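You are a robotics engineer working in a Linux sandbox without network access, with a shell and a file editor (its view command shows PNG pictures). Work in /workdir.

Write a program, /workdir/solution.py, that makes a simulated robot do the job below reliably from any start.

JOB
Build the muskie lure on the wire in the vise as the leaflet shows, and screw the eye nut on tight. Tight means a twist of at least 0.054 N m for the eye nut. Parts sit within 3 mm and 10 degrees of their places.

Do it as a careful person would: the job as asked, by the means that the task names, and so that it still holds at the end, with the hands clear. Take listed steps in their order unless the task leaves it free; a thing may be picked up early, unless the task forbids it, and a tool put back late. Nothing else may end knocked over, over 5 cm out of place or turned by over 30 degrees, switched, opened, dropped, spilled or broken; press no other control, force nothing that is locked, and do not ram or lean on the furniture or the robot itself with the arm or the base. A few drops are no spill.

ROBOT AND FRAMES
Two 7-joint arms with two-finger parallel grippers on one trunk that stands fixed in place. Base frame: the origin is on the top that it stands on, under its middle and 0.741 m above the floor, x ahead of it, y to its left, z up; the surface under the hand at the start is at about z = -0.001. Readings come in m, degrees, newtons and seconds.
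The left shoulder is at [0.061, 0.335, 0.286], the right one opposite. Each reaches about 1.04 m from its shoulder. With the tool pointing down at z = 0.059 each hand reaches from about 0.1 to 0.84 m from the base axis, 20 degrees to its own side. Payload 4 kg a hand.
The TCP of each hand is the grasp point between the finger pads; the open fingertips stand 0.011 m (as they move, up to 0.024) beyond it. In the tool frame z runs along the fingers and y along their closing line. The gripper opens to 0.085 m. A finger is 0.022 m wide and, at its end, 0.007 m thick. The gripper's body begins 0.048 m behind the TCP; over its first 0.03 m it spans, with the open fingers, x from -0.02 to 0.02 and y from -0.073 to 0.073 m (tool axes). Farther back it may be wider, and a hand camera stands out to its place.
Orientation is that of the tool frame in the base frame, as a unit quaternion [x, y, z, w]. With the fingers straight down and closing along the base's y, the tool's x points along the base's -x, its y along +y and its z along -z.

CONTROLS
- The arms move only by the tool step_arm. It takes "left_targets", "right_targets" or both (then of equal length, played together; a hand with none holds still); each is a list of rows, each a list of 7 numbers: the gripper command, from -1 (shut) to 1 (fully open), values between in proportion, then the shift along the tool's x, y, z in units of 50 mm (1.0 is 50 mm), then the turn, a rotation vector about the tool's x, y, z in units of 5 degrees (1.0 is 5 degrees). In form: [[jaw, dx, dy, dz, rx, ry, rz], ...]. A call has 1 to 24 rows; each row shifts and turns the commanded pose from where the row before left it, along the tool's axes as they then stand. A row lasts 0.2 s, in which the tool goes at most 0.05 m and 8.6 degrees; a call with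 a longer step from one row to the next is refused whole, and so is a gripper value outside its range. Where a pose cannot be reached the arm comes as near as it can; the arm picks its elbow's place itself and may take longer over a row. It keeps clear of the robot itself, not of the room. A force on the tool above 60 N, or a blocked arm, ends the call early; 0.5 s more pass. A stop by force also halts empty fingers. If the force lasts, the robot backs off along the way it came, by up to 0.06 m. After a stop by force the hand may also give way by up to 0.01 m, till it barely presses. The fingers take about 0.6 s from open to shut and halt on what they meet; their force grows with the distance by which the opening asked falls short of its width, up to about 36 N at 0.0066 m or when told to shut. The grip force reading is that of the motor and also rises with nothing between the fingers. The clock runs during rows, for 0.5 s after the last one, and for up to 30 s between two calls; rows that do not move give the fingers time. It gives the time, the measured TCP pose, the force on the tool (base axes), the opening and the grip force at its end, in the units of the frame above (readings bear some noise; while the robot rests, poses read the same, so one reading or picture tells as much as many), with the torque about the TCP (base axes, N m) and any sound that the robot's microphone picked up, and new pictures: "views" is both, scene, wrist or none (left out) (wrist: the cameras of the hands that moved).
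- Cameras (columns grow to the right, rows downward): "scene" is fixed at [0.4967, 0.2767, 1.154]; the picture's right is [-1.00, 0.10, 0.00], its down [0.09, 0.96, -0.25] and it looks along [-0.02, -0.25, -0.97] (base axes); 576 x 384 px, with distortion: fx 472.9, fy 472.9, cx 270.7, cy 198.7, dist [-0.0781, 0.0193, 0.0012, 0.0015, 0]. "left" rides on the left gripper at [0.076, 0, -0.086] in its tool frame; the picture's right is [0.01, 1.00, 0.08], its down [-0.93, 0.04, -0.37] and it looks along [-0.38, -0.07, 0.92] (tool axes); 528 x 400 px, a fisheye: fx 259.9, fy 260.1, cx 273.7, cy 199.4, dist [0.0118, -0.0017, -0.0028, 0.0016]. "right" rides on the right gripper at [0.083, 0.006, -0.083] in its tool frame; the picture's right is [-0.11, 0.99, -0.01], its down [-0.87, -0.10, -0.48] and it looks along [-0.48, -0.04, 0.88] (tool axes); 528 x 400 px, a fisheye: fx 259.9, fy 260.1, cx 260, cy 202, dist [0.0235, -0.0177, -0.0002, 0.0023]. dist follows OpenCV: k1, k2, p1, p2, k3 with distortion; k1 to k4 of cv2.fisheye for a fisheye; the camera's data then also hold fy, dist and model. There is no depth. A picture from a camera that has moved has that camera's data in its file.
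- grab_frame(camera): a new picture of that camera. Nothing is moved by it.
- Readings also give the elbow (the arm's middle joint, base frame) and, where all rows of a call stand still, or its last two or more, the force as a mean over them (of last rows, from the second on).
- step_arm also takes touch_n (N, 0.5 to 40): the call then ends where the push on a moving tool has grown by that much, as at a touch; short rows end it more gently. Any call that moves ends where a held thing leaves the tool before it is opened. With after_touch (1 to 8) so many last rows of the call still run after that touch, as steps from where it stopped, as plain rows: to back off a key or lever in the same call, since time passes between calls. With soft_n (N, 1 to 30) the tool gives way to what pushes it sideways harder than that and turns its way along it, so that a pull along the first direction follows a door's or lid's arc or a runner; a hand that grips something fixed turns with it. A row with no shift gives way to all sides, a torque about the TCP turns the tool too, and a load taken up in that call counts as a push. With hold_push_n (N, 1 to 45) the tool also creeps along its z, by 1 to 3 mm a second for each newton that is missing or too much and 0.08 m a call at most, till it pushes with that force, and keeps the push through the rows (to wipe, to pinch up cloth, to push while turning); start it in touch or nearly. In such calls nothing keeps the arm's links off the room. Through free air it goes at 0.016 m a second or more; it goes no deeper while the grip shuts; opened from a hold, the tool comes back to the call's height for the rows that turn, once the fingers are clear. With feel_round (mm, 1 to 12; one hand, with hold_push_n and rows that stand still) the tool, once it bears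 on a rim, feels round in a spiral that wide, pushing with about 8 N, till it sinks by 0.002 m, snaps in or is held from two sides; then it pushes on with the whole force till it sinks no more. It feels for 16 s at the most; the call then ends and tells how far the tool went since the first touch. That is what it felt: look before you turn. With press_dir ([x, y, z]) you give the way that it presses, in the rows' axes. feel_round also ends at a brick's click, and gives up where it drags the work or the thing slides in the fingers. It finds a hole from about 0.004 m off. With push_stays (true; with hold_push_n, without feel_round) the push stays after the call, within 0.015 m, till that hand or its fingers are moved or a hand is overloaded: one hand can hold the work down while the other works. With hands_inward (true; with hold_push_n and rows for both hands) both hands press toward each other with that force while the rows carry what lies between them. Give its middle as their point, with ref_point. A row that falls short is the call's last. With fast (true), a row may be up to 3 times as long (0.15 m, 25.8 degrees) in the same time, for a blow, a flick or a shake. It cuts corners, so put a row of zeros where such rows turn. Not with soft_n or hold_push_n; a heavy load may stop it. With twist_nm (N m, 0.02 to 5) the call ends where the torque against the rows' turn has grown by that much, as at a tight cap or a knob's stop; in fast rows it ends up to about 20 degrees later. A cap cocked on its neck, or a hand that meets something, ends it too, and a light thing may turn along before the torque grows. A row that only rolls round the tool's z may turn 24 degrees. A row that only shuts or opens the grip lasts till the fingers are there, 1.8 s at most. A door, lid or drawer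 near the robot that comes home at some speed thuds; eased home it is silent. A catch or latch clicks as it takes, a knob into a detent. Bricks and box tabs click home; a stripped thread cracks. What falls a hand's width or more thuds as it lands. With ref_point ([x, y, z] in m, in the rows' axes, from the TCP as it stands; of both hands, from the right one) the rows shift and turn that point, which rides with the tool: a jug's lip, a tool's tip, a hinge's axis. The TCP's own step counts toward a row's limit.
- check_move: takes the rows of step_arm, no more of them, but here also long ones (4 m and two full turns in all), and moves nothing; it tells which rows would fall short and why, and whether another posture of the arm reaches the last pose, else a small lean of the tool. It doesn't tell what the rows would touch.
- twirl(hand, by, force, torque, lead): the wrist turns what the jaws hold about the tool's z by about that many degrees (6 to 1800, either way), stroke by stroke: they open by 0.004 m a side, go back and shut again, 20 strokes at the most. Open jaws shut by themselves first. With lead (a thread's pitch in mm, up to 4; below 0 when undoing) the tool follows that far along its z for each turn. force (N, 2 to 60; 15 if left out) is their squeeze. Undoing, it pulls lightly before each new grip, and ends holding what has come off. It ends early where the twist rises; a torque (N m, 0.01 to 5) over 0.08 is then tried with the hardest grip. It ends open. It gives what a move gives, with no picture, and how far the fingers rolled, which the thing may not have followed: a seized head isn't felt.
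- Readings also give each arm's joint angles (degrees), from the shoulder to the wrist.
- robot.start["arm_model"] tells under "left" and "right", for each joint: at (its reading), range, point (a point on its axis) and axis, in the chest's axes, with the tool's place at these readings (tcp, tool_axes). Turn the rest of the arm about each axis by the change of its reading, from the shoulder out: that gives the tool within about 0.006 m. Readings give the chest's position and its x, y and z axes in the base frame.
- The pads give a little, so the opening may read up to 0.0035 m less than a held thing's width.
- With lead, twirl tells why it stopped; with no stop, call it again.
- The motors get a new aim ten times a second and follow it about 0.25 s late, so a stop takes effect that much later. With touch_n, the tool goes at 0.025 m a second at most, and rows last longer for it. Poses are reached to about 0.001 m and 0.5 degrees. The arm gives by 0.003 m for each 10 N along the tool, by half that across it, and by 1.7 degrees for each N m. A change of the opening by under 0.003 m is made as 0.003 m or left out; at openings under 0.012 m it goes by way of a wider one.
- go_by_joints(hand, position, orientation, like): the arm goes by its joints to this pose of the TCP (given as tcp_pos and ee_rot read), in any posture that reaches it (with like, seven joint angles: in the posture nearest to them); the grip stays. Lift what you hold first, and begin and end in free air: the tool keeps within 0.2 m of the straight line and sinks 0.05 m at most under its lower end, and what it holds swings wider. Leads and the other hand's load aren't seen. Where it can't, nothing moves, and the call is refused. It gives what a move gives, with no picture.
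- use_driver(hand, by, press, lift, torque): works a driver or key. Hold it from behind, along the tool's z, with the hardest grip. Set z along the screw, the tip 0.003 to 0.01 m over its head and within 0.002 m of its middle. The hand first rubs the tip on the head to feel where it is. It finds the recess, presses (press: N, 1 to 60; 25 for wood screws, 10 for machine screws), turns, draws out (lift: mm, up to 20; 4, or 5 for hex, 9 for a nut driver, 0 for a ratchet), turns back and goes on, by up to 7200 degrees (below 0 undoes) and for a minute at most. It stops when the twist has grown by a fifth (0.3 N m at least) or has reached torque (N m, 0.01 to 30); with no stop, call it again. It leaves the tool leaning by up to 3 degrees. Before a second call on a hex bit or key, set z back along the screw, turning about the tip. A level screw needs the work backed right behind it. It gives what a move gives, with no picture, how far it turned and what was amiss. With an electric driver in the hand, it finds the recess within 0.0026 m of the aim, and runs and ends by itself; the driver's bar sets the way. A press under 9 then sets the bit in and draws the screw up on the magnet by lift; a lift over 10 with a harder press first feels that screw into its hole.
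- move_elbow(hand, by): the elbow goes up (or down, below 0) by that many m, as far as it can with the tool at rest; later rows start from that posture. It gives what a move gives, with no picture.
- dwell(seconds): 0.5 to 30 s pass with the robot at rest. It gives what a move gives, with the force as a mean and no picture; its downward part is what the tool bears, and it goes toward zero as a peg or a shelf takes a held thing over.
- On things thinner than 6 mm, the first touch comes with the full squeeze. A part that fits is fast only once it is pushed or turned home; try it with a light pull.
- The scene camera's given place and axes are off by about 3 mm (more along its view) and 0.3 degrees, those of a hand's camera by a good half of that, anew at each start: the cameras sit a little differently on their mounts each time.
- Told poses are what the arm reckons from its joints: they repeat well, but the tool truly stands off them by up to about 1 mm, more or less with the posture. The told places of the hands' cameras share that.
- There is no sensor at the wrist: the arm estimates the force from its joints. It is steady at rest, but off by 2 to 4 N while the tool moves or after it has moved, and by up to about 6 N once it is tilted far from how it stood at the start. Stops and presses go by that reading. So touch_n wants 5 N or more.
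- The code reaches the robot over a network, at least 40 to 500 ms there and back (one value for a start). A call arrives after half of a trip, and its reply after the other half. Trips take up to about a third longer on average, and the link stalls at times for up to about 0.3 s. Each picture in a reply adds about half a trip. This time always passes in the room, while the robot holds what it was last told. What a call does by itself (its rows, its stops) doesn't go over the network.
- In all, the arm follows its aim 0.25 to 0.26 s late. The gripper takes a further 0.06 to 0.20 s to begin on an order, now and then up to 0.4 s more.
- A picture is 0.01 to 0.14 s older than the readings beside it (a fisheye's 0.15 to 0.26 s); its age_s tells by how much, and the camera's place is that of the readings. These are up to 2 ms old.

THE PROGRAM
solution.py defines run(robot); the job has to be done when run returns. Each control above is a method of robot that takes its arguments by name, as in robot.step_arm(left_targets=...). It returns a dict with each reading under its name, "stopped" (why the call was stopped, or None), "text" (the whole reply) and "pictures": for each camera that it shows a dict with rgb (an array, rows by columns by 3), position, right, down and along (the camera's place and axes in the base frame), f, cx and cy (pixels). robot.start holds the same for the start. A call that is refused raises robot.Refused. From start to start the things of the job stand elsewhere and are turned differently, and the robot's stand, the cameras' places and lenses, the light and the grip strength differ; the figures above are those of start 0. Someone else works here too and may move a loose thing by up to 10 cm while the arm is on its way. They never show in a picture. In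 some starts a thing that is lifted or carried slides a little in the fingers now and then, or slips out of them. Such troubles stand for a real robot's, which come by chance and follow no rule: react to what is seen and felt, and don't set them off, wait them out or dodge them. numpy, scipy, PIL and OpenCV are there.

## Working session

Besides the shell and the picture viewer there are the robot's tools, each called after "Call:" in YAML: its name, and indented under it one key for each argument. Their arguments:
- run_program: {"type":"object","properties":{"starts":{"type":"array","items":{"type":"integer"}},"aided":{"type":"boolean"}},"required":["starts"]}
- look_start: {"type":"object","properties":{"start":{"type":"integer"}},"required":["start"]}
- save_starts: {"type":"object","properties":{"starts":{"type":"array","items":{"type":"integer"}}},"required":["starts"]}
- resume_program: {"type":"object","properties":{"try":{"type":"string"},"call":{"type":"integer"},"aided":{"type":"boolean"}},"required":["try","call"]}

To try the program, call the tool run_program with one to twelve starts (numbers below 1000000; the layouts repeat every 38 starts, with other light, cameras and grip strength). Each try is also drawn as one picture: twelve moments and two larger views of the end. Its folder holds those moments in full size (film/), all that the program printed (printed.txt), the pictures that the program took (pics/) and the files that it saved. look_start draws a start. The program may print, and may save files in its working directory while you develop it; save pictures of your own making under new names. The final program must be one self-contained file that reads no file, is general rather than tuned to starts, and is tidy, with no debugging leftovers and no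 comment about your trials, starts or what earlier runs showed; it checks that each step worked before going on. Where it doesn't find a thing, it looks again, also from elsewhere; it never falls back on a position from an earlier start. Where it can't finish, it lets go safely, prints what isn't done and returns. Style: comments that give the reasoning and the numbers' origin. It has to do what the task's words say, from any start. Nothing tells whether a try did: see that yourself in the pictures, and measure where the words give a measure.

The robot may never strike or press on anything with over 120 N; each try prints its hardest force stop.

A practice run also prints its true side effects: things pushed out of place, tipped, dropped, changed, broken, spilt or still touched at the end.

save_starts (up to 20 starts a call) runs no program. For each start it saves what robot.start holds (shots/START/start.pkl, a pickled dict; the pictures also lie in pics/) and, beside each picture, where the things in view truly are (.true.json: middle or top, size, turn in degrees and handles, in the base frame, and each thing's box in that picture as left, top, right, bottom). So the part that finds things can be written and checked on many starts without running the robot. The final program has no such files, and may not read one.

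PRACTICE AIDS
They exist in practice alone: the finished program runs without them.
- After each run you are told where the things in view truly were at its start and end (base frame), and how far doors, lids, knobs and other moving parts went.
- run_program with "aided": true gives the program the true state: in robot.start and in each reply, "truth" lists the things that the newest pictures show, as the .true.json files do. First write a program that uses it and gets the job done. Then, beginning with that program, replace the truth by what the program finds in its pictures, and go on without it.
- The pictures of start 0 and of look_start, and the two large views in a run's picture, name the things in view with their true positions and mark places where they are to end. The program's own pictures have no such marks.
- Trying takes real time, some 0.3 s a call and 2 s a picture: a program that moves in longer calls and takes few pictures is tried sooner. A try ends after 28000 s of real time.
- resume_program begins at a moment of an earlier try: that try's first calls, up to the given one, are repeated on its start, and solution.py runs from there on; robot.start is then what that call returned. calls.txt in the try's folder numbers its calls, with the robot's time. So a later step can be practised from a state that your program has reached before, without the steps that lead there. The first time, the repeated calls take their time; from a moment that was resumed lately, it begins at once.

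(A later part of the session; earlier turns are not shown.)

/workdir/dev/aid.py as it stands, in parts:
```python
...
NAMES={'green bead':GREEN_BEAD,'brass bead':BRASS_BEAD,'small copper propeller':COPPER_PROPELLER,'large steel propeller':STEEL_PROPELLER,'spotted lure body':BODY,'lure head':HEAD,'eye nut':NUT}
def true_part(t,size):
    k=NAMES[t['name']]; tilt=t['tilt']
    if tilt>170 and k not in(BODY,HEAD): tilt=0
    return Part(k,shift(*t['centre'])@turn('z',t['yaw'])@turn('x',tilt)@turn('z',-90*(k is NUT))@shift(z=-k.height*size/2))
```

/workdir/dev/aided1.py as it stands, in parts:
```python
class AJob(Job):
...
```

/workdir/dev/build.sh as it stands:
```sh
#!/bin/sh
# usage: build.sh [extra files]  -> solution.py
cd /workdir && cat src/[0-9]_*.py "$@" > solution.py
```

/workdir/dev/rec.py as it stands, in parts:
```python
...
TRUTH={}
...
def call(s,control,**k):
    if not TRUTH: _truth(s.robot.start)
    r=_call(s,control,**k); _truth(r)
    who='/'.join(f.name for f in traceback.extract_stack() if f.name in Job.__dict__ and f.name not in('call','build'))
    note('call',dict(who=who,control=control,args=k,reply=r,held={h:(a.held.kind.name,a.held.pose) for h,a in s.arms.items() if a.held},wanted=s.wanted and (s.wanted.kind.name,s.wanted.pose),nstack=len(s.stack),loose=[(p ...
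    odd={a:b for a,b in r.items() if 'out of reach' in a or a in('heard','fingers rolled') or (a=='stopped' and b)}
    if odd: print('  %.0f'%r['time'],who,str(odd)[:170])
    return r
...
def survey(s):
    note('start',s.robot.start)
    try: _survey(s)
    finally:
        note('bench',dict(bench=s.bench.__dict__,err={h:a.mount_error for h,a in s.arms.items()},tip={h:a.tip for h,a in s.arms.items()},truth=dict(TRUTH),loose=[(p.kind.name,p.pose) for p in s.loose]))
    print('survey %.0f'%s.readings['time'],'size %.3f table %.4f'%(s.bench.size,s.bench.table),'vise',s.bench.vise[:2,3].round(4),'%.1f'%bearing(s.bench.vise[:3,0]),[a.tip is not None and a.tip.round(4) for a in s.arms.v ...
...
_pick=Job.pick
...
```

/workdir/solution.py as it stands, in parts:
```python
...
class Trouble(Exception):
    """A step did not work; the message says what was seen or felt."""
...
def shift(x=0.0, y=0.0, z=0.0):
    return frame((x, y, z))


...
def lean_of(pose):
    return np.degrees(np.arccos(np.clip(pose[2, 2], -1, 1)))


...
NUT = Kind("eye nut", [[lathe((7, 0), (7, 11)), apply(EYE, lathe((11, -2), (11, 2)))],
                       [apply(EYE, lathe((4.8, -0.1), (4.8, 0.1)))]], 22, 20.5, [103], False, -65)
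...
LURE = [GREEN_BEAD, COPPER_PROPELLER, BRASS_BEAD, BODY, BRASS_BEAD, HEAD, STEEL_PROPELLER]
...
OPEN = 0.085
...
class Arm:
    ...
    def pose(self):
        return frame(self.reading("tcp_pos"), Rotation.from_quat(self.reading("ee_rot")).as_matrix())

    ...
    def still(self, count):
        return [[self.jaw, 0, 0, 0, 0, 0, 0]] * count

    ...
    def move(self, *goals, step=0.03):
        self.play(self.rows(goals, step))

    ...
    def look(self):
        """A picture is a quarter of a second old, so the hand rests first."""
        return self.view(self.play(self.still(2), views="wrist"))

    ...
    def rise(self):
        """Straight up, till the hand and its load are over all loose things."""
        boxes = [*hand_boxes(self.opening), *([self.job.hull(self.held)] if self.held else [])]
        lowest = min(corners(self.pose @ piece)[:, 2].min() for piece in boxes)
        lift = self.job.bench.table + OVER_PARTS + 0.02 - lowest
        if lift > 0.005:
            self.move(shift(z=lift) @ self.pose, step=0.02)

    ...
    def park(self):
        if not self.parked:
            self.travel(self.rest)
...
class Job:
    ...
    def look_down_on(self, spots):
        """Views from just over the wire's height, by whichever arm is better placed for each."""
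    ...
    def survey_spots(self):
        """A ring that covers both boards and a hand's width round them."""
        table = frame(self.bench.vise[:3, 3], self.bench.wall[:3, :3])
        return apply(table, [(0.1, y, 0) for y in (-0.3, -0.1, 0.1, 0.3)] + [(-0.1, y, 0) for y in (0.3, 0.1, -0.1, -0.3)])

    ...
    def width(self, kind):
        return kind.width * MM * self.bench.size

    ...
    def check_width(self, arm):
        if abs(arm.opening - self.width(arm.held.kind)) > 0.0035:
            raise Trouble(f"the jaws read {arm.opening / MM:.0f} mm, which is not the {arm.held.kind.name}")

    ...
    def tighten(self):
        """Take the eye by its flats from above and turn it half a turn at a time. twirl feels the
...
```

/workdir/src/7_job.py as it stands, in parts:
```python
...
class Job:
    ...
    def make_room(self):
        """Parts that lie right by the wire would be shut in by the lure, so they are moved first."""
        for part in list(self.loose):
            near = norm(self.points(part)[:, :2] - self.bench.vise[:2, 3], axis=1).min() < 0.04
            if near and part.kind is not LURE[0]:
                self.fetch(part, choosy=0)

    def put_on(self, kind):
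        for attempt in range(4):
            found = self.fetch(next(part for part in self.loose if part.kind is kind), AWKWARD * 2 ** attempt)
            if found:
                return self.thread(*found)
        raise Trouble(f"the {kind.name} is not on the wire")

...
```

```bash
cd /workdir; for f in lib aid rec aided1 state fake; do echo "=== $f"; cat dev/$f.py; done; tail -n 60 dev/fake.out
```

```text
=== lib
import os; os.environ["OMP_NUM_THREADS"]=os.environ["OPENBLAS_NUM_THREADS"]="1"
import glob,pickle,json,sys,time,os
for f in sorted(glob.glob('/workdir/src/[0-9]_*.py')): exec(compile(open(f).read(),f,'exec'))
from mont import mont
from truth import things
import cam as _cam
def tool_of(rep,h): return frame(rep[h+'_tcp_pos'],Rotation.from_quat(rep[h+'_ee_rot']).as_matrix())
def start(s): return pickle.load(open(f'/workdir/shots/{s}/start.pkl','rb'))
def views_of(rep,err=None):
    return [View(rep['pictures'][h],tool_of(rep,h),rep[h+'_opening'],np.eye(4) if err is None else err[h]) for h in SIDE if h in rep.get('pictures',{})]
class SceneView(View):
    def __init__(s,p):
        View.__init__(s,p,np.eye(4),0.08,np.eye(4)); s.c=_cam.Cam(p); s.clear=np.ones(s.rgb.shape[:2],np.float32)
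    def project(s,P): return s.c.project(P)
def pic(v,g=0.7):
    im=v.rgb/max(np.percentile(v.rgb,97),1)*0.9
    return (255*np.clip(im,0,1)**g).astype(np.uint8)[...,::-1].copy()
def crop(v,centre,half,Z,marks=(),g=0.7):
    u=np.round(centre).astype(int); M=np.float32([[Z,0,(half-u[0]+.5)*Z-.5],[0,Z,(half-u[1]+.5)*Z-.5]])
    im=cv2.warpAffine(pic(v,g),M,(int(2*half*Z),)*2,flags=cv2.INTER_CUBIC)
    for px,col in marks:
        for q in px: cv2.circle(im,tuple(((M[:,:2]@q+M[:,2])*16).round().astype(int).tolist()),14,col,-1,cv2.LINE_AA,4)
    return im
def label(im,t): cv2.putText(im,str(t),(3,13),0,0.45,(0,0,0),3); cv2.putText(im,str(t),(3,13),0,0.45,(255,255,255),1); return im
np.set_printoptions(suppress=True,linewidth=160,precision=4)
def oldviews(run,err=None):
    out=[]; last=None
    for t,r in pickle.load(open(glob.glob(f'/workdir/runs/{run}*/log.pkl')[0],'rb')):
        if 'left_tcp_pos' in r: last=r
        for h in SIDE:
            if h in r.get('pictures',{}):
                v=View(r['pictures'][h],tool_of(last,h),last[h+'_opening'],np.eye(4) if err is None else err[h]); v.hand=h; v.truth=r.get('truth'); out.append(v)
    return out
def yaw_of(T): return np.degrees(np.arctan2(T[1,0],T[0,0]))
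def draw_bench(v,b):
    im=pic(v)
    for S,T in [(VISE_SHAPE,scaled(b.vise,b.size))]+[(BOARD_SHAPE,scaled(x,b.size)) for x in b.boards]+[(LEAFLET_SHAPE,b.leaflet)]:
        for q in v.outline(S,T)[1]: cv2.circle(im,tuple(q.round().astype(int).tolist()),1,(0,0,255),-1)
    for q in v.project(apply(b.wall,[(0,y,0) for y in np.linspace(-.7,.7,100)])):
        if abs(q).max()<1e4: cv2.circle(im,tuple(q.round().astype(int).tolist()),2,(0,255,0),-1)
    return im
exec(open('/workdir/dev/aid.py').read())
KIND={k.name:k for k in NAMES.values()}
class Run:
    def __init__(s,name):
        s.dir=glob.glob(f'/workdir/runs/{name}')[0]; s.calls=[]; s.notes=[]
        with open(s.dir+'/log.pkl','rb') as f:
            while True:
                try: t,x=pickle.load(f)
                except EOFError: break
                if t=='call': x['n']=len(s.calls)+1; s.calls.append(x)
                elif t=='start': s.start=x
                elif t=='bench': s.info=x; s.bench=Bench.__new__(Bench); s.bench.__dict__=x['bench']; s.err=x['err']
                else: s.notes.append((len(s.calls),t,x))
    def view(s,c,h=None):
        r=c['reply'] if 'reply' in c else c; h=h or [k for k in r['pictures'] if k in SIDE][0]
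        v=View(r['pictures'][h],tool_of(r,h),r[h+'_opening'],s.err[h]); v.hand=h; v.truth=r.get('truth'); v.call=c; return v
    def shots(s,who=''): return [c for c in s.calls if c['reply'].get('pictures') and who in c['who']]
    def survey(s): return [s.view(s.start,h) for h in SIDE]+[s.view(c) for c in s.shots('survey') if 'measure_wire' not in c['who']]
    def show(s,t0,t1):
        for c in s.calls:
            r=c['reply']
            if t0<=r['time']<=t1:
                h=c['args'].get('hand') or [k for k in SIDE if k+'_targets' in c['args']][0]
                print(c['n'],r['time'],c['who'].split('/')[-1],c['control'][:4],np.array(r[h+'_tcp_pos']),r[h+'_opening'],r[h+'_grip_force'],r[h+'_contact_force'],(r['stopped'] or '')[:60],'PIC' if r.get('pictures') else '')
=== aid
# ======================= development aids
import pickle, time, traceback
NAMES={'green bead':GREEN_BEAD,'brass bead':BRASS_BEAD,'small copper propeller':COPPER_PROPELLER,'large steel propeller':STEEL_PROPELLER,'spotted lure body':BODY,'lure head':HEAD,'eye nut':NUT}
def true_part(t,size):
    k=NAMES[t['name']]; tilt=t['tilt']
    if tilt>170 and k not in(BODY,HEAD): tilt=0
    return Part(k,shift(*t['centre'])@turn('z',t['yaw'])@turn('x',tilt)@turn('z',-90*(k is NUT))@shift(z=-k.height*size/2))
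=== rec
# ---- recorder
_LOG=open('log.pkl','wb')
def note(tag,x): pickle.dump((tag,x),_LOG); _LOG.flush()
TRUTH={}
def _truth(r):
    for t in r.get('truth') or []:
        k=t['name']
        if k=='brass bead':
            old=[n for n in (k+'0',k+'1') if n in TRUTH]
            d={n:norm(np.subtract(TRUTH[n]['centre'],t['centre'])) for n in old}
            k=min(d,key=d.get) if d and (min(d.values())<.02 or len(d)==2) else k+str(len(d))
            if d and min(d.values())>.02 and t['centre'][2]>.03: continue
        TRUTH[k]=t
_call=Job.call
def call(s,control,**k):
    if not TRUTH: _truth(s.robot.start)
    r=_call(s,control,**k); _truth(r)
    who='/'.join(f.name for f in traceback.extract_stack() if f.name in Job.__dict__ and f.name not in('call','build'))
    note('call',dict(who=who,control=control,args=k,reply=r,held={h:(a.held.kind.name,a.held.pose) for h,a in s.arms.items() if a.held},wanted=s.wanted and (s.wanted.kind.name,s.wanted.pose),nstack=len(s.stack),loose=[(p.kind.name,p.pose) for p in s.loose],stack=[(p.kind.name,p.pose) for p in s.stack],jaw={h:a.jaw for h,a in s.arms.items()},tip={h:a.tip for h,a in s.arms.items()}))
    odd={a:b for a,b in r.items() if 'out of reach' in a or a in('heard','fingers rolled') or (a=='stopped' and b)}
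    if odd: print('  %.0f'%r['time'],who,str(odd)[:170])
    return r
Job.call=call
_survey=Job.survey
def survey(s):
    note('start',s.robot.start)
    try: _survey(s)
    finally:
        note('bench',dict(bench=s.bench.__dict__,err={h:a.mount_error for h,a in s.arms.items()},tip={h:a.tip for h,a in s.arms.items()},truth=dict(TRUTH),loose=[(p.kind.name,p.pose) for p in s.loose]))
    print('survey %.0f'%s.readings['time'],'size %.3f table %.4f'%(s.bench.size,s.bench.table),'vise',s.bench.vise[:2,3].round(4),'%.1f'%bearing(s.bench.vise[:3,0]),[a.tip is not None and a.tip.round(4) for a in s.arms.values()])
Job.survey=survey
_pick=Job.pick
def pick(s,part,g,*a):
    print('%.0f pick'%s.readings['time'],part.kind.name,g.arm.hand,g[1:]); return _pick(s,part,g,*a)
Job.pick=pick
=== aided1
class AJob(Job):
    def find_parts(s,v): return [true_part(t,s.bench.size) for t in TRUTH.values() if t['name'] in NAMES]
    def relocate(s,v,part):
        c=[true_part(t,s.bench.size) for t in s.readings['truth'] if NAMES.get(t['name']) is part.kind]
        if c:
            p=min(c,key=lambda p:norm((p.pose-part.pose)[:3,3])); d=norm((p.pose-part.pose)[:3,3]); part.pose=p.pose
            if d>.01: raise Trouble('moved %.3f'%d)
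    def check_hold(s,arm): arm.look(); s.check_width(arm)
    def check_seated(s,arm,part):
        arm.look()
        print('   seated',[(t['centre'],t['yaw'],t['tilt']) for t in s.readings['truth'] if NAMES.get(t['name']) is part.kind],'exp %.4f'%(part.pose[2,3]+part.kind.height/2*s.bench.size))
def run(robot):
    j=AJob(robot); j.survey()
    for part in list(j.loose):
        if part.kind is not LURE[0] and norm((part.pose - j.bench.vise)[:2, 3]) < 0.06:
            try: j.fetch(part, make_room=True)
            except Trouble as e: print('TROUBLE',e)
    for k in LURE+[NUT]:
        for attempt in range(2):
            try: j.thread(j.fetch(next(p for p in j.loose if p.kind is k))); break
            except (Trouble,StopIteration) as e:
                print('TROUBLE',e)
                for a in j.arms.values(): a.rise(); a.held=None
                if 'moved' not in str(e): break
    if j.stack[-1].kind is NUT: j.tighten()
    for a in j.arms.values(): a.park()
=== state
# usage: state.py RUN CALL -> dev/st.py with restore(job)
exec(open("/workdir/dev/lib.py").read())
R=Run(sys.argv[1]); c=dict(R.calls[int(sys.argv[2])-1]); c.pop('reply'); print(c['who'])
if 'loose' not in c:
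    c['loose']=[c['wanted']]; c['stack']=[]; z=R.bench.table+.043*R.bench.size; c['tip']={h:t+.002*UP for h,t in R.info['tip'].items()}; c['jaw']={h:-1. if h in c['held'] else 0. for h in SIDE}
    for k in LURE[:c['nstack']]: c['stack'].append((k.name,frame((*R.bench.vise[:2,3],z),R.bench.vise[:3,:3]))); z+=k.height*R.bench.size
cam={h:R.err[h]@inv(R.view(R.start,h).tool)@R.view(R.start,h).told for h in SIDE}
def enc(x):
    if isinstance(x,np.ndarray): return 'np.array(%r)'%x.tolist()
    if isinstance(x,dict): return '{'+','.join('%r:%s'%(k,enc(v)) for k,v in x.items())+'}'
    if isinstance(x,(list,tuple)): return '['+','.join(map(enc,x))+']'
    return repr(x.item() if isinstance(x,np.generic) else x)
c.pop('args')
open('/workdir/dev/st.py','w').write('''ST=%s
def restore(j):
    b,err,cam,c=ST; K={k.name:k for k in LURE+[NUT]}; j.bench=Bench.__new__(Bench); j.bench.__dict__=b
    j.loose=[Part(K[n],p) for n,p in c['loose']]; j.stack=[Part(K[n],p) for n,p in c['stack']]
    for h,a in j.arms.items():
        a.mount_error,a.camera,a.tip,a.jaw=err[h],cam[h],c['tip'][h],c['jaw'][h]; a.choose_rest()
        if h in c['held']: a.held=Part(K[c['held'][h][0]],c['held'][h][1])
    note('start',j.robot.start); note('bench',dict(bench=b,err=err,tip=c['tip']))
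    return j
'''%enc([R.bench.__dict__,R.err,cam,c]))
=== fake
exec(open("/workdir/dev/lib.py").read())
exec(open('/workdir/dev/aid.py').read())
BENCH=pickle.load(open('/workdir/dev/benches.pkl','rb'))
ON=['table']+['vise%d'%i for i in range(5)]+['wire','b0','b1']+['peg']*8+['leaf','stand','wall']+['trunk']*4+['col']*4
class Fake:
    class Refused(Exception): pass
    def __init__(s,n):
        s.start=start(n); s.q={h:np.array(s.start[h+'_joint angles']) for h in SIDE}; s.w={h:0.085 for h in SIDE}; s.t=0; s.job=None; s.warn=[]
    def rep(s,**k):
        r=dict(stopped=None,time=s.t,**k)
        for h in SIDE:
            T=forward(h,s.q[h])[0]; r.update({h+'_tcp_pos':T[:3,3],h+'_ee_rot':Rotation.from_matrix(T[:3,:3]).as_quat(),h+'_joint angles':s.q[h].copy(),h+'_opening':s.w[h]})
        return r
    def to(s,h,T):
        Q=postures(h,T,np.arange(-120,121,2.)); d=np.nan_to_num(norm(Q-s.q[h],axis=1),nan=1e9); k=d.argmin()
        if d[k]>60 or ((Q[k]<JOINT_LOW)|(Q[k]>JOINT_HIGH)).any(): s.warn.append(('short',h,[f.name for f in traceback.extract_stack() if '7_job' in f.filename][-2],s.q[h].round()))
        if d[k]<1e8: s.q[h]=Q[k]
        B=lambda h:np.vstack([forward(h,s.q[h])[0]@np.vstack([finger_boxes(s.w[h]),HAND_BOXES]),link_boxes(h,*forward(h,s.q[h])[1:])])
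        j=s.job; O=np.vstack([j.obstacles(but=j.stack[-1] if len(j.stack)==8 else j.wanted),B('left' if h=='right' else 'right')]); A=B(h)
        if gap(A,O)<-.0005:
            g,a,b=min((gap(A[a:a+1],O[b:b+1]),a,b) for a in range(len(A)) for b in range(len(O))) if len(s.warn)<1 else (0,0,0)
            who=[f.name for f in traceback.extract_stack() if '7_job' in f.filename][-2]
            if not getattr(s,'quiet',0): s.warn.append(('hit',h,who,round(g*1e3),a,ON[b] if b<len(ON) else b-len(O)))
    def step_arm(s,**k):
        for h in SIDE:
            T=forward(h,s.q[h])[0]
            for r in k.get(h+'_targets',[]):
                T=T@frame(np.array(r[1:4])*.05,Rotation.from_rotvec(np.array(r[4:])*5,degrees=True).as_matrix()); s.to(h,T); s.w[h]=max((r[0]+1)/2*.085,s.job.wanted.kind.width*MM if s.job.wanted else 0); s.t+=.2
        s.t+=.8; return s.rep()
    def go_by_joints(s,hand,like,**k):
        s.t+=abs(s.q[hand]-like).max()/18+.8; s.q[hand]=np.array(like); return s.rep()
    def twirl(s,hand,by,**k):
        for i in range(20): s.to(hand,forward(hand,s.q[hand])[0]@turn('z',by/20))
        s.t+=by/25; s.n=getattr(s,'n',0)+by; r=s.rep(); r['fingers rolled']=by; r['stopped']='rose to the torque' if s.n>1950 else None; return r
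Arm.view=lambda s,r:None
class FJob(Job):
    def relocate(s,*a): pass
    def check_hold(s,*a): pass
    def check_width(s,*a): pass
    def check_seated(s,*a): pass
    wanted=None
    def find_tip(s,arm,yaw):
        if arm.held.kind is NUT: arm.move(s.on_wire(arm,arm.held,yaw,arm.tip[2]-.002))
        else: Job.find_tip(s,arm,yaw)
    def pick(s,part,g):
        s.wanted=part; k=s.squeezed(part,s.grasp(part,g.heading,g.tilt))[1]
        s.out.append('%s:%s%d%s(%.0f)'%(part.kind.name[:3],g.arm.hand[0].upper(),g.tilt,'k%.0f'%k if k>3 else '',g.cost)); Job.pick(s,part,g)
    def set_down(s,*a): s.out[-1]+='>'; s.robot.quiet=1; Job.set_down(s,*a); s.robot.quiet=0
    def thread(s,arm,way):
        s.out[-1]+='f%.0f'%((way.height-s.seat())*1e3) if way.height-s.seat()>.04 else ''; Job.thread(s,arm,way)
    def measure_wire(s,arm):
        global fit_pose
        fit_pose=lambda v,S,T,*a:(T,1,1); Job.measure_wire(s,arm)
    def survey(s):
        for h,a in s.arms.items():
            v=views_of(s.robot.start)[h=='right']; a.camera=inv(v.tool)@v.told
        s.first_look(); s.bench=Bench.__new__(Bench); s.bench.__dict__=dict(BENCH[s.n%38]); T=s.truth
        z=min(t['foot_top_z'][0] for t in T if t['tilt']<5); s.bench.vise[2,3]=z
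        for b in s.bench.boards: b[2,3]=z
        for a in s.arms.values(): a.choose_rest()
        n=s.look_down_on(s.survey_spots()); s.out.append('views %d+%d'%(len(n['left']),len(n['right'])))
        s.loose=[true_part(t,s.bench.size) for t in T if t['name'] in NAMES]
        for p in s.loose: p.pose[2,3]+=max(z-s.points(p)[:,2].min(),0)
        for arm in sorted(s.arms.values(), key=lambda arm: arm.parked): s.measure_wire(arm)
        s.out.append(''.join(h[0] for h,a in s.arms.items() if a.tip is not None)+' t%.0f'%s.robot.t)
def one(n):
    r=Fake(n); j=FJob(r); j.n=n; j.out=[]; j.truth=things(n); t=time.time()
    try:
        r.job=j; j.survey()
        try: j.make_room()
        except Trouble as e: j.out.append('!!%s!!'%e)
        j.out.append('|')
        for k in LURE+[NUT]:
            p=[p for p in j.loose if p.kind is k]
            try:
                if not p: raise Trouble('unseen')
                j.put_on(k)
            except Trouble as e:
                j.out.append('!!%s!!'%e); j.stack.append(Part(k,shift(*j.bench.vise[:2,3],j.seat())))
                for a in j.arms.values(): a.held=None
        j.tighten()
    except Trouble as e: j.out.append('!!%s!!'%e)
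    j.out=j.out[2:]
    return '%d %s T%.0f cpu%.0f %s'%(n,' '.join(j.out),r.t,time.time()-t,r.warn[:1] or '')
if __name__=='__main__':
    from multiprocessing import Pool
    cv2.setNumThreads(1)
    for x in Pool(2).imap(one,[int(a) for a in sys.argv[1:]] or range(38)): print(x,flush=True)
0 red:L60(4)> | gre:R60(4) cop:R44k15(7) bra:R53(3) spo:R-44(3) bra:L25(2) red:L25(2) ste:L25(3) eye:R-35k45(9)> eye:R35k9(5) T762 cpu46 
1 | gre:L60(5) cop:R44(6) bra:R53(6) spo:L-12(3) bra:R25(2) red:R25(3) ste:R-12(3) eye:L44k45(12)> eye:R53k9(6) T749 cpu49 
2 | gre:L-44(6) cop:R44(7) bra:L44(4) spo:L44(3) bra:R35(3) red:R0(2) ste:L0(3) eye:L60k15(8) T700 cpu29 [('hit', 'right', 'tighten', -13, 15, 'trunk')]
3 | gre:L44(4) cop:L53(6) bra:L60(4) spo:R0(2) bra:R35(3) red:R25(2) ste:L25(2) eye:L60(5) T603 cpu27 
4 | gre:R60(4) !!the left arm finds no free way!! cop:L-44k75(15)> cop:L44(6) bra:R60(7) !!the left arm finds no free way!! spo:L0(3) bra:L12(4) !!no arm can take the red head!! ste:L12(3) eye:L60(4) T571 cpu43 
5 | gre:L60(8) cop:L53k15(7) bra:L44(4) spo:L53(3) bra:R25(2) !!no arm can take the red head!! ste:R0(3) eye:R25(10) T602 cpu22 
6 | gre:L44(4)f50 !!no arm can take the copper propeller!! bra:L53(4) spo:R-44(3) !!unseen!! red:R35(5) ste:L12(3) eye:R25(7) T528 cpu17 
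7 | gre:R44(6)f50 cop:R0(0)> cop:R44(6) bra:L53(4) spo:L53(3) bra:L25(2) red:R12(3) ste:L12(5) eye:L25(8) T751 cpu46 
8 | gre:L60(5) cop:L-12(1)> cop:R53(4) bra:R53(3) spo:L0(3) bra:R25(3) red:R25(2) ste:L0(3) eye:R35(7) T731 cpu51 
9 | gre:R44(6)f50 cop:L44(4) bra:R44(5) spo:L44(3) bra:L25(3) red:L-35(4) ste:R-12(3) eye:R0(1)> eye:L35(4) T759 cpu53 
10 | gre:R53(4) cop:R-35(8) bra:R53(3) spo:L12(3) bra:R35(4) red:L12(2) ste:R60k60(18)> ste:R25(2) eye:L35(9) T729 cpu31 
11 cop:L60(2)> | gre:L53(5) cop:L60(5) bra:R53(4) spo:R44(3) !!unseen!! red:L35(3) ste:L25(2) !!no arm can take the eye nut!! T560 cpu23 
12 | gre:L60(3) cop:R0(0)> cop:R35(7) bra:R44(4) spo:L0(2) !!unseen!! red:R25(2) ste:L0(3) eye:R-12k15(6)> eye:L60(4) T776 cpu58 [('hit', 'right', 'tighten', -2, 15, 'trunk')]
13 | gre:R44(4) cop:L-35k30(11)> cop:L44(4) bra:L44(3) spo:R0(3) bra:R25(3) red:L-44k4(6) ste:L25(2) eye:R12(9) T734 cpu45 
14 | gre:L44(5)f50 cop:L44(6) bra:L44(4) spo:R-12(3) bra:R25(2) red:R25(2) ste:L25(2) eye:L0(0)> eye:R44(4) T714 cpu41 
15 | gre:L35(5)f50 !!no arm can take the copper propeller!! !!unseen!! spo:L0(3) !!unseen!! red:L35(2) ste:L25(2) eye:L12(0)> eye:L44(5) T490 cpu33 
16 | !!unseen!! cop:L35(7)f50 bra:R53(3) spo:R0(2) !!unseen!! red:L35(2) ste:L12(2) eye:L35(9) T532 cpu17 
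17 | !!no arm can take the green bead!! cop:R0(0)> cop:L53(4) bra:R44(5) spo:L-44(4) bra:L25(2) red:R25(3) ste:R-25k45(9)> ste:L25(2) eye:R-25k60(12)> eye:R12k11(5) T810 cpu90 [('hit', 'right', 'tighten', -3, 15, 'trunk')]
18 bra:L60(4)> | gre:L53(4) cop:R12(2)> cop:L53(7) bra:L60(4) spo:R0(2) !!unseen!! red:R25(2) ste:R25(3) eye:L0(1)> eye:L60(3) T765 cpu71 
19 !!no arm can take the eye nut!! | gre:L44(5)f50 cop:L-25(1)> cop:R44(8)f50 bra:R44(5) spo:R44(4) bra:L35(3) red:L35(2) ste:R0(4) !!no arm can take the eye nut!! T708 cpu50 
20 | !!no arm can take the green bead!! cop:R44(8) bra:R53(3) spo:L-44(4) bra:R12(3) red:L25(2) ste:R12(3) eye:R25(4) T602 cpu23 
21 bra:R60(2)> | gre:R-44(5) cop:R0(0)> cop:L44(6) bra:L53(4) spo:L44(4) bra:L25(3) red:R12(2) ste:L12(3) eye:R25(5) T784 cpu57 
22 | gre:L44(7)f50 cop:R0(1)> cop:L44(4) bra:R53(4) spo:L-44(3) bra:R44(3) red:R35(2) ste:L12(3) eye:R60k30(6)> eye:R60k6(4) T759 cpu47 
23 !!no arm can take the eye nut!! | gre:L44(5) cop:L44(5) bra:R44(3) spo:L0(2) bra:R25(2) red:R25(1) ste:R25(2) !!no arm can take the eye nut!! T564 cpu21 
24 | gre:L60(4) cop:L0(1)> cop:R44(5)f50 bra:L44(4) spo:L12(3) bra:R25(3) red:L25(2) ste:L12(3) eye:L-12(0)> eye:L12(4) T755 cpu73 
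25 | gre:R-44(7) cop:R0(2)> cop:R35(8)f50 bra:R-44(6) spo:R-44(3) bra:L25(2) red:L-12(1)> red:R-35k3(7) ste:L0(3) eye:L25(6) T751 cpu64 
26 | gre:L44(4)f50 cop:L44(10) !!no arm can take the brass bead!! spo:L-12(3) !!no arm can take the brass bead!! red:R12(3) ste:R25(3) eye:R25(5) T550 cpu23 [('hit', 'right', 'pick', -1, 0, 'b1')]
27 | gre:L53(3) cop:L-44(10) bra:L44(4) spo:L12(3) bra:L0(4) red:L25(2) ste:L25(2) eye:L53(5) T603 cpu29 
28 bra:R60(5)> | gre:L44(5)f50 cop:R44(5) bra:L53(3) spo:L44(3) bra:L25(3) red:R12(2) ste:L12(3) eye:R12(1)> eye:R35(4) T755 cpu37 
29 | gre:L60(4) cop:L-35(10)f50 bra:R44(4) spo:R0(4) bra:L44(8) red:R0(2) ste:L0(3) eye:R-12k75(16)> eye:L25k12(5) T759 cpu35 
30 | gre:L60(4) cop:L-12(4)> cop:R44(4) bra:L44(5) spo:R12(3) bra:L25(3) red:L25(3) ste:L-35k75(16)> ste:R25(2) eye:L-12k15(8)> eye:L60(4) T790 cpu53 [('hit', 'left', 'pick', -3, 11, -18)]
31 | gre:R53(4) cop:R44(6) bra:R44(4) spo:R0(2) bra:L25(2) red:L25(2) ste:L25(2) eye:L12(5) T644 cpu18 
32 !!no arm can take the copper propeller!! | gre:L60(8) !!the left arm finds no free way!! !!no arm can take the copper propeller!! bra:R44(5) spo:L0(3) bra:L25(3) red:R25(2) ste:L-12(3) eye:L60(7) T592 cpu24 
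33 | gre:R-25(8)> gre:R44(5)f50 cop:L60(5) bra:L53(4) spo:R44(3) bra:R25(3) red:R12(2) ste:R25(2) eye:R60(5) T669 cpu23 
34 | gre:L53(5) cop:R-12k75(18)> cop:L44(7)f50 bra:R60(4) spo:L-44(3) bra:R25(3) red:R0(2) ste:R12(3) eye:L35(4) T716 cpu34 
35 !!no arm can take the brass bead!! | gre:L53(4) cop:R53(6) !!no arm can take the brass bead!! spo:R12(3) !!no arm can take the brass bead!! red:L44(2) ste:L12(3) eye:L53(5)> eye:L60(3) T613 cpu20 
```

```bash
cd /workdir; ls runs view | head -80; cat dev/truth.py dev/mont.py; du -sh runs; df -h /workdir | tail -1; python3 - <<'E'
import json,glob
f=sorted(glob.glob('/workdir/shots/9/pics/*.true.json'))
print(f)
print(open(f[0]).read()[:1500])
E
```

```text
runs:
003_start9
004_start9
005_start9
006_start9
007_start9
008_start9
009_start9
010_start9
011_start9
012_start9
013_start9
014_start0
014_start15
014_start3
014_start6
015_start27
015_start3
015_start31
015_start9
016_start3
017_start3
018_start3
019_start3
020_start3

view:
a.png
b.png
c.png
import json,glob,numpy as np
def things(s):
    out={}
    for c in ['scene','left','right']:
        for t in json.load(open(f'/workdir/shots/{s}/pics/000_{c}.true.json'))['things']:
            out[(t['name'],tuple(t.get('centre',t.get('top',[]))))]=t
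    return sorted(out.values(),key=lambda t:t['name'])
if __name__=='__main__':
    import sys
    for s in range(int(sys.argv[1]),int(sys.argv[2])):
        print('---',s)
        for t in things(s):
            print('  ',t['name'],{k:v for k,v in t.items() if k not in('name','box')}.values().__repr__()[13:-2])
import cv2,numpy as np,sys
def mont(ims,cols,out,scale=1):
    ims=[cv2.imread(i) if isinstance(i,str) else i for i in ims]
    h=max(i.shape[0] for i in ims); w=max(i.shape[1] for i in ims)
    rows=(len(ims)+cols-1)//cols
    M=np.zeros((rows*h,cols*w,3),np.uint8)
    for k,i in enumerate(ims):
        if i.ndim==2: i=cv2.cvtColor(i,cv2.COLOR_GRAY2BGR)
        M[k//cols*h:k//cols*h+i.shape[0],k%cols*w:k%cols*w+i.shape[1]]=i
    if scale!=1: M=cv2.resize(M,None,fx=scale,fy=scale,interpolation=cv2.INTER_CUBIC if scale>1 else cv2.INTER_AREA)
    cv2.imwrite(out,M)
if __name__=='__main__':
    mont(sys.argv[4:],int(sys.argv[2]),sys.argv[1],float(sys.argv[3]))
508M	runs
/dev/vda        252G  2.0G   80G   3% /
['/workdir/shots/9/pics/000_left.true.json', '/workdir/shots/9/pics/000_right.true.json', '/workdir/shots/9/pics/000_scene.true.json']
{"time_s": 0.0, "things": [{"name": "green bead", "centre": [0.379, -0.12, 0.018], "size": [0.017, 0.017, 0.014], "yaw": 14.0, "tilt": 0, "foot_top_z": [0.011, 0.025], "box": [104, 165, 112, 173]}, {"name": "small copper propeller", "centre": [0.419, 0.147, 0.003], "size": [0.053, 0.014, 0.012], "yaw": -103.0, "tilt": 0, "foot_top_z": [-0.003, 0.009], "box": [209, 189, 234, 200]}, {"name": "brass bead", "centre": [0.156, 0.162, 0.003], "size": [0.015, 0.015, 0.011], "yaw": 47.0, "tilt": 0, "foot_top_z": [-0.003, 0.008], "box": [235, 64, 243, 72]}, {"name": "spotted lure body", "centre": [0.244, 0.067, 0.033], "size": [0.031, 0.031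, 0.071], "yaw": 135.0, "tilt": 0, "foot_top_z": [-0.003, 0.068], "box": [169, 100, 193, 119]}, {"name": "brass bead", "centre": [0.266, -0.087, 0.017], "size": [0.015, 0.015, 0.011], "yaw": -162.0, "tilt": 0, "foot_top_z": [0.011, 0.022], "box": [115, 115, 123, 123]}, {"name": "lure head", "centre": [0.375, 0.401, 0.027], "size": [0.031, 0.031, 0.031], "yaw": -64.0, "tilt": 0, "foot_top_z": [0.011, 0.042], "box": [336, 182, 351, 199]}, {"name": "large steel propeller", "centre": [0.353, 0.17, 0.003], "size": [0.078, 0.018, 0.012], "yaw": -130.0, "tilt": 0, "foot_top_z": [-0.003, 0.009], "box": [219, 151, 249, 179]}, {"name": "eye nut", "centre": [0.398, 0.077, 0.002], "size": [0.022, 0.014, 0.032], "yaw": -159.0, "tilt": 103, "foot_top_z": [-0.008, 0.013], "box": [183, 177, 198, 188]}, {"name": "lure leaflet", "centre": [0.538, -0.208, 0.128], "size
```

View /workdir/start0/pics/000_scene.png

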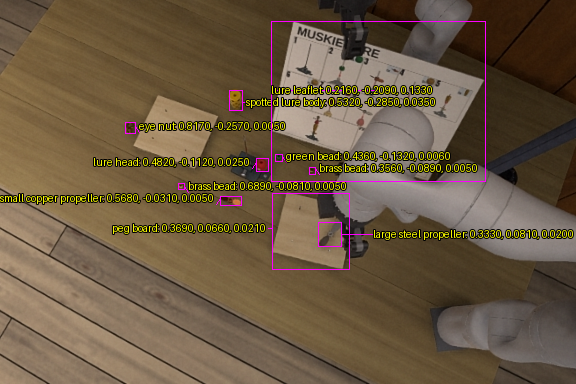

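```bash
cd /workdir; python3 - <<'E'
s=open('dev/rec.py').read()
s=s.replace("wanted=s.wanted and (s.wanted.kind.name,s.wanted.pose)","wanted=s.wanted and (s.wanted.kind.name,s.wanted.pose.copy())")
s=s.replace("_call=Job.call\n","_call=Job.call\nJob.wanted=None\n")
s=s.replace("""    print('%.0f pick'%s.readings['time'],part.kind.name,g.arm.hand,g[1:]); return _pick(s,part,g,*a)""","""    s.wanted=part; print('%.0f pick'%s.readings['time'],part.kind.name,g.arm.hand,g.heading,g.tilt,'cost %.1f'%g.cost); return _pick(s,part,g,*a)""")
s+="""
_set=Job.set_down
def set_down(s,arm):
    _set(s,arm); print('   laid',s.loose[-1].pose[:3,3].round(3),'lean %.0f'%lean_of(s.loose[-1].pose))
Job.set_down=set_down
"""
open('dev/rec.py','w').write(s)
open('dev/aided1.py','w').write('''class AJob(Job):
    def find_parts(s,v): return [true_part(t,s.bench.size) for t in TRUTH.values() if t['name'] in NAMES]
    def relocate(s,v,part):
        c=[true_part(t,s.bench.size) for t in s.readings['truth'] if NAMES.get(t['name']) is part.kind]
        if c:
            p=min(c,key=lambda p:norm((p.pose-part.pose)[:3,3])); d=norm((p.pose-part.pose)[:3,3]); part.pose=p.pose
            if d>.01: raise Trouble('moved %.3f'%d)
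    def check_hold(s,arm): arm.look(); s.check_width(arm)
    def check_seated(s,arm,part):
        arm.look()
        print('   seated',[(t['centre'],t['yaw'],t['tilt']) for t in s.readings['truth'] if NAMES.get(t['name']) is part.kind and norm(np.subtract(t['centre'],part.pose[:3,3])[:2])<.03],'exp %.4f'%(part.pose[2,3]+part.kind.height/2*s.bench.size))
    def recover(s,e):
        print('TROUBLE %.0f'%s.readings['time'],e)
        for a in s.arms.values():
            if a.parked: continue
            if a.held and abs(a.opening-s.width(a.held.kind))<.0035 and 'left the tool' not in str(e):
                if s.wanted in s.loose: s.loose.remove(s.wanted)
                a.move(shift(z=.02)@a.pose); s.set_down(a)
            else:
                a.jaw=max(a.jaw,(a.opening+.012)*2/OPEN-1,-.3); a.jaw=min(a.jaw,1)
                s.call('step_arm',**{a.hand+'_targets':a.still(2)}); a.held=None; a.rise()
        if 'moved' not in str(e):
            s.look_down_on(s.survey_spots()[::2]); s.call('step_arm',left_targets=s.arms['left'].still(1),views='scene')
            s.loose=[p for p in s.find_parts(0) if norm((p.pose-s.bench.vise)[:2,3])>.008]
def run(robot):
    j=AJob(robot); j.survey()
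    try: j.make_room()
    except Trouble as e:
        if 'no arm' in str(e): print('TROUBLE',e)
        else: j.recover(e)
    for k in LURE+[NUT]:
        for attempt in range(3):
            try: j.put_on(k); break
            except StopIteration: print('UNSEEN',k.name); break
            except Trouble as e:
                if 'no arm' in str(e): print('TROUBLE',e); break
                j.recover(e)
    if j.stack[-1].kind is NUT: j.tighten()
    for a in j.arms.values(): a.park()
''')
E
dev/build.sh dev/aid.py dev/rec.py dev/aided1.py; python3 -c "import ast;ast.parse(open('/workdir/solution.py').read())"
```

```text
(no output)
```

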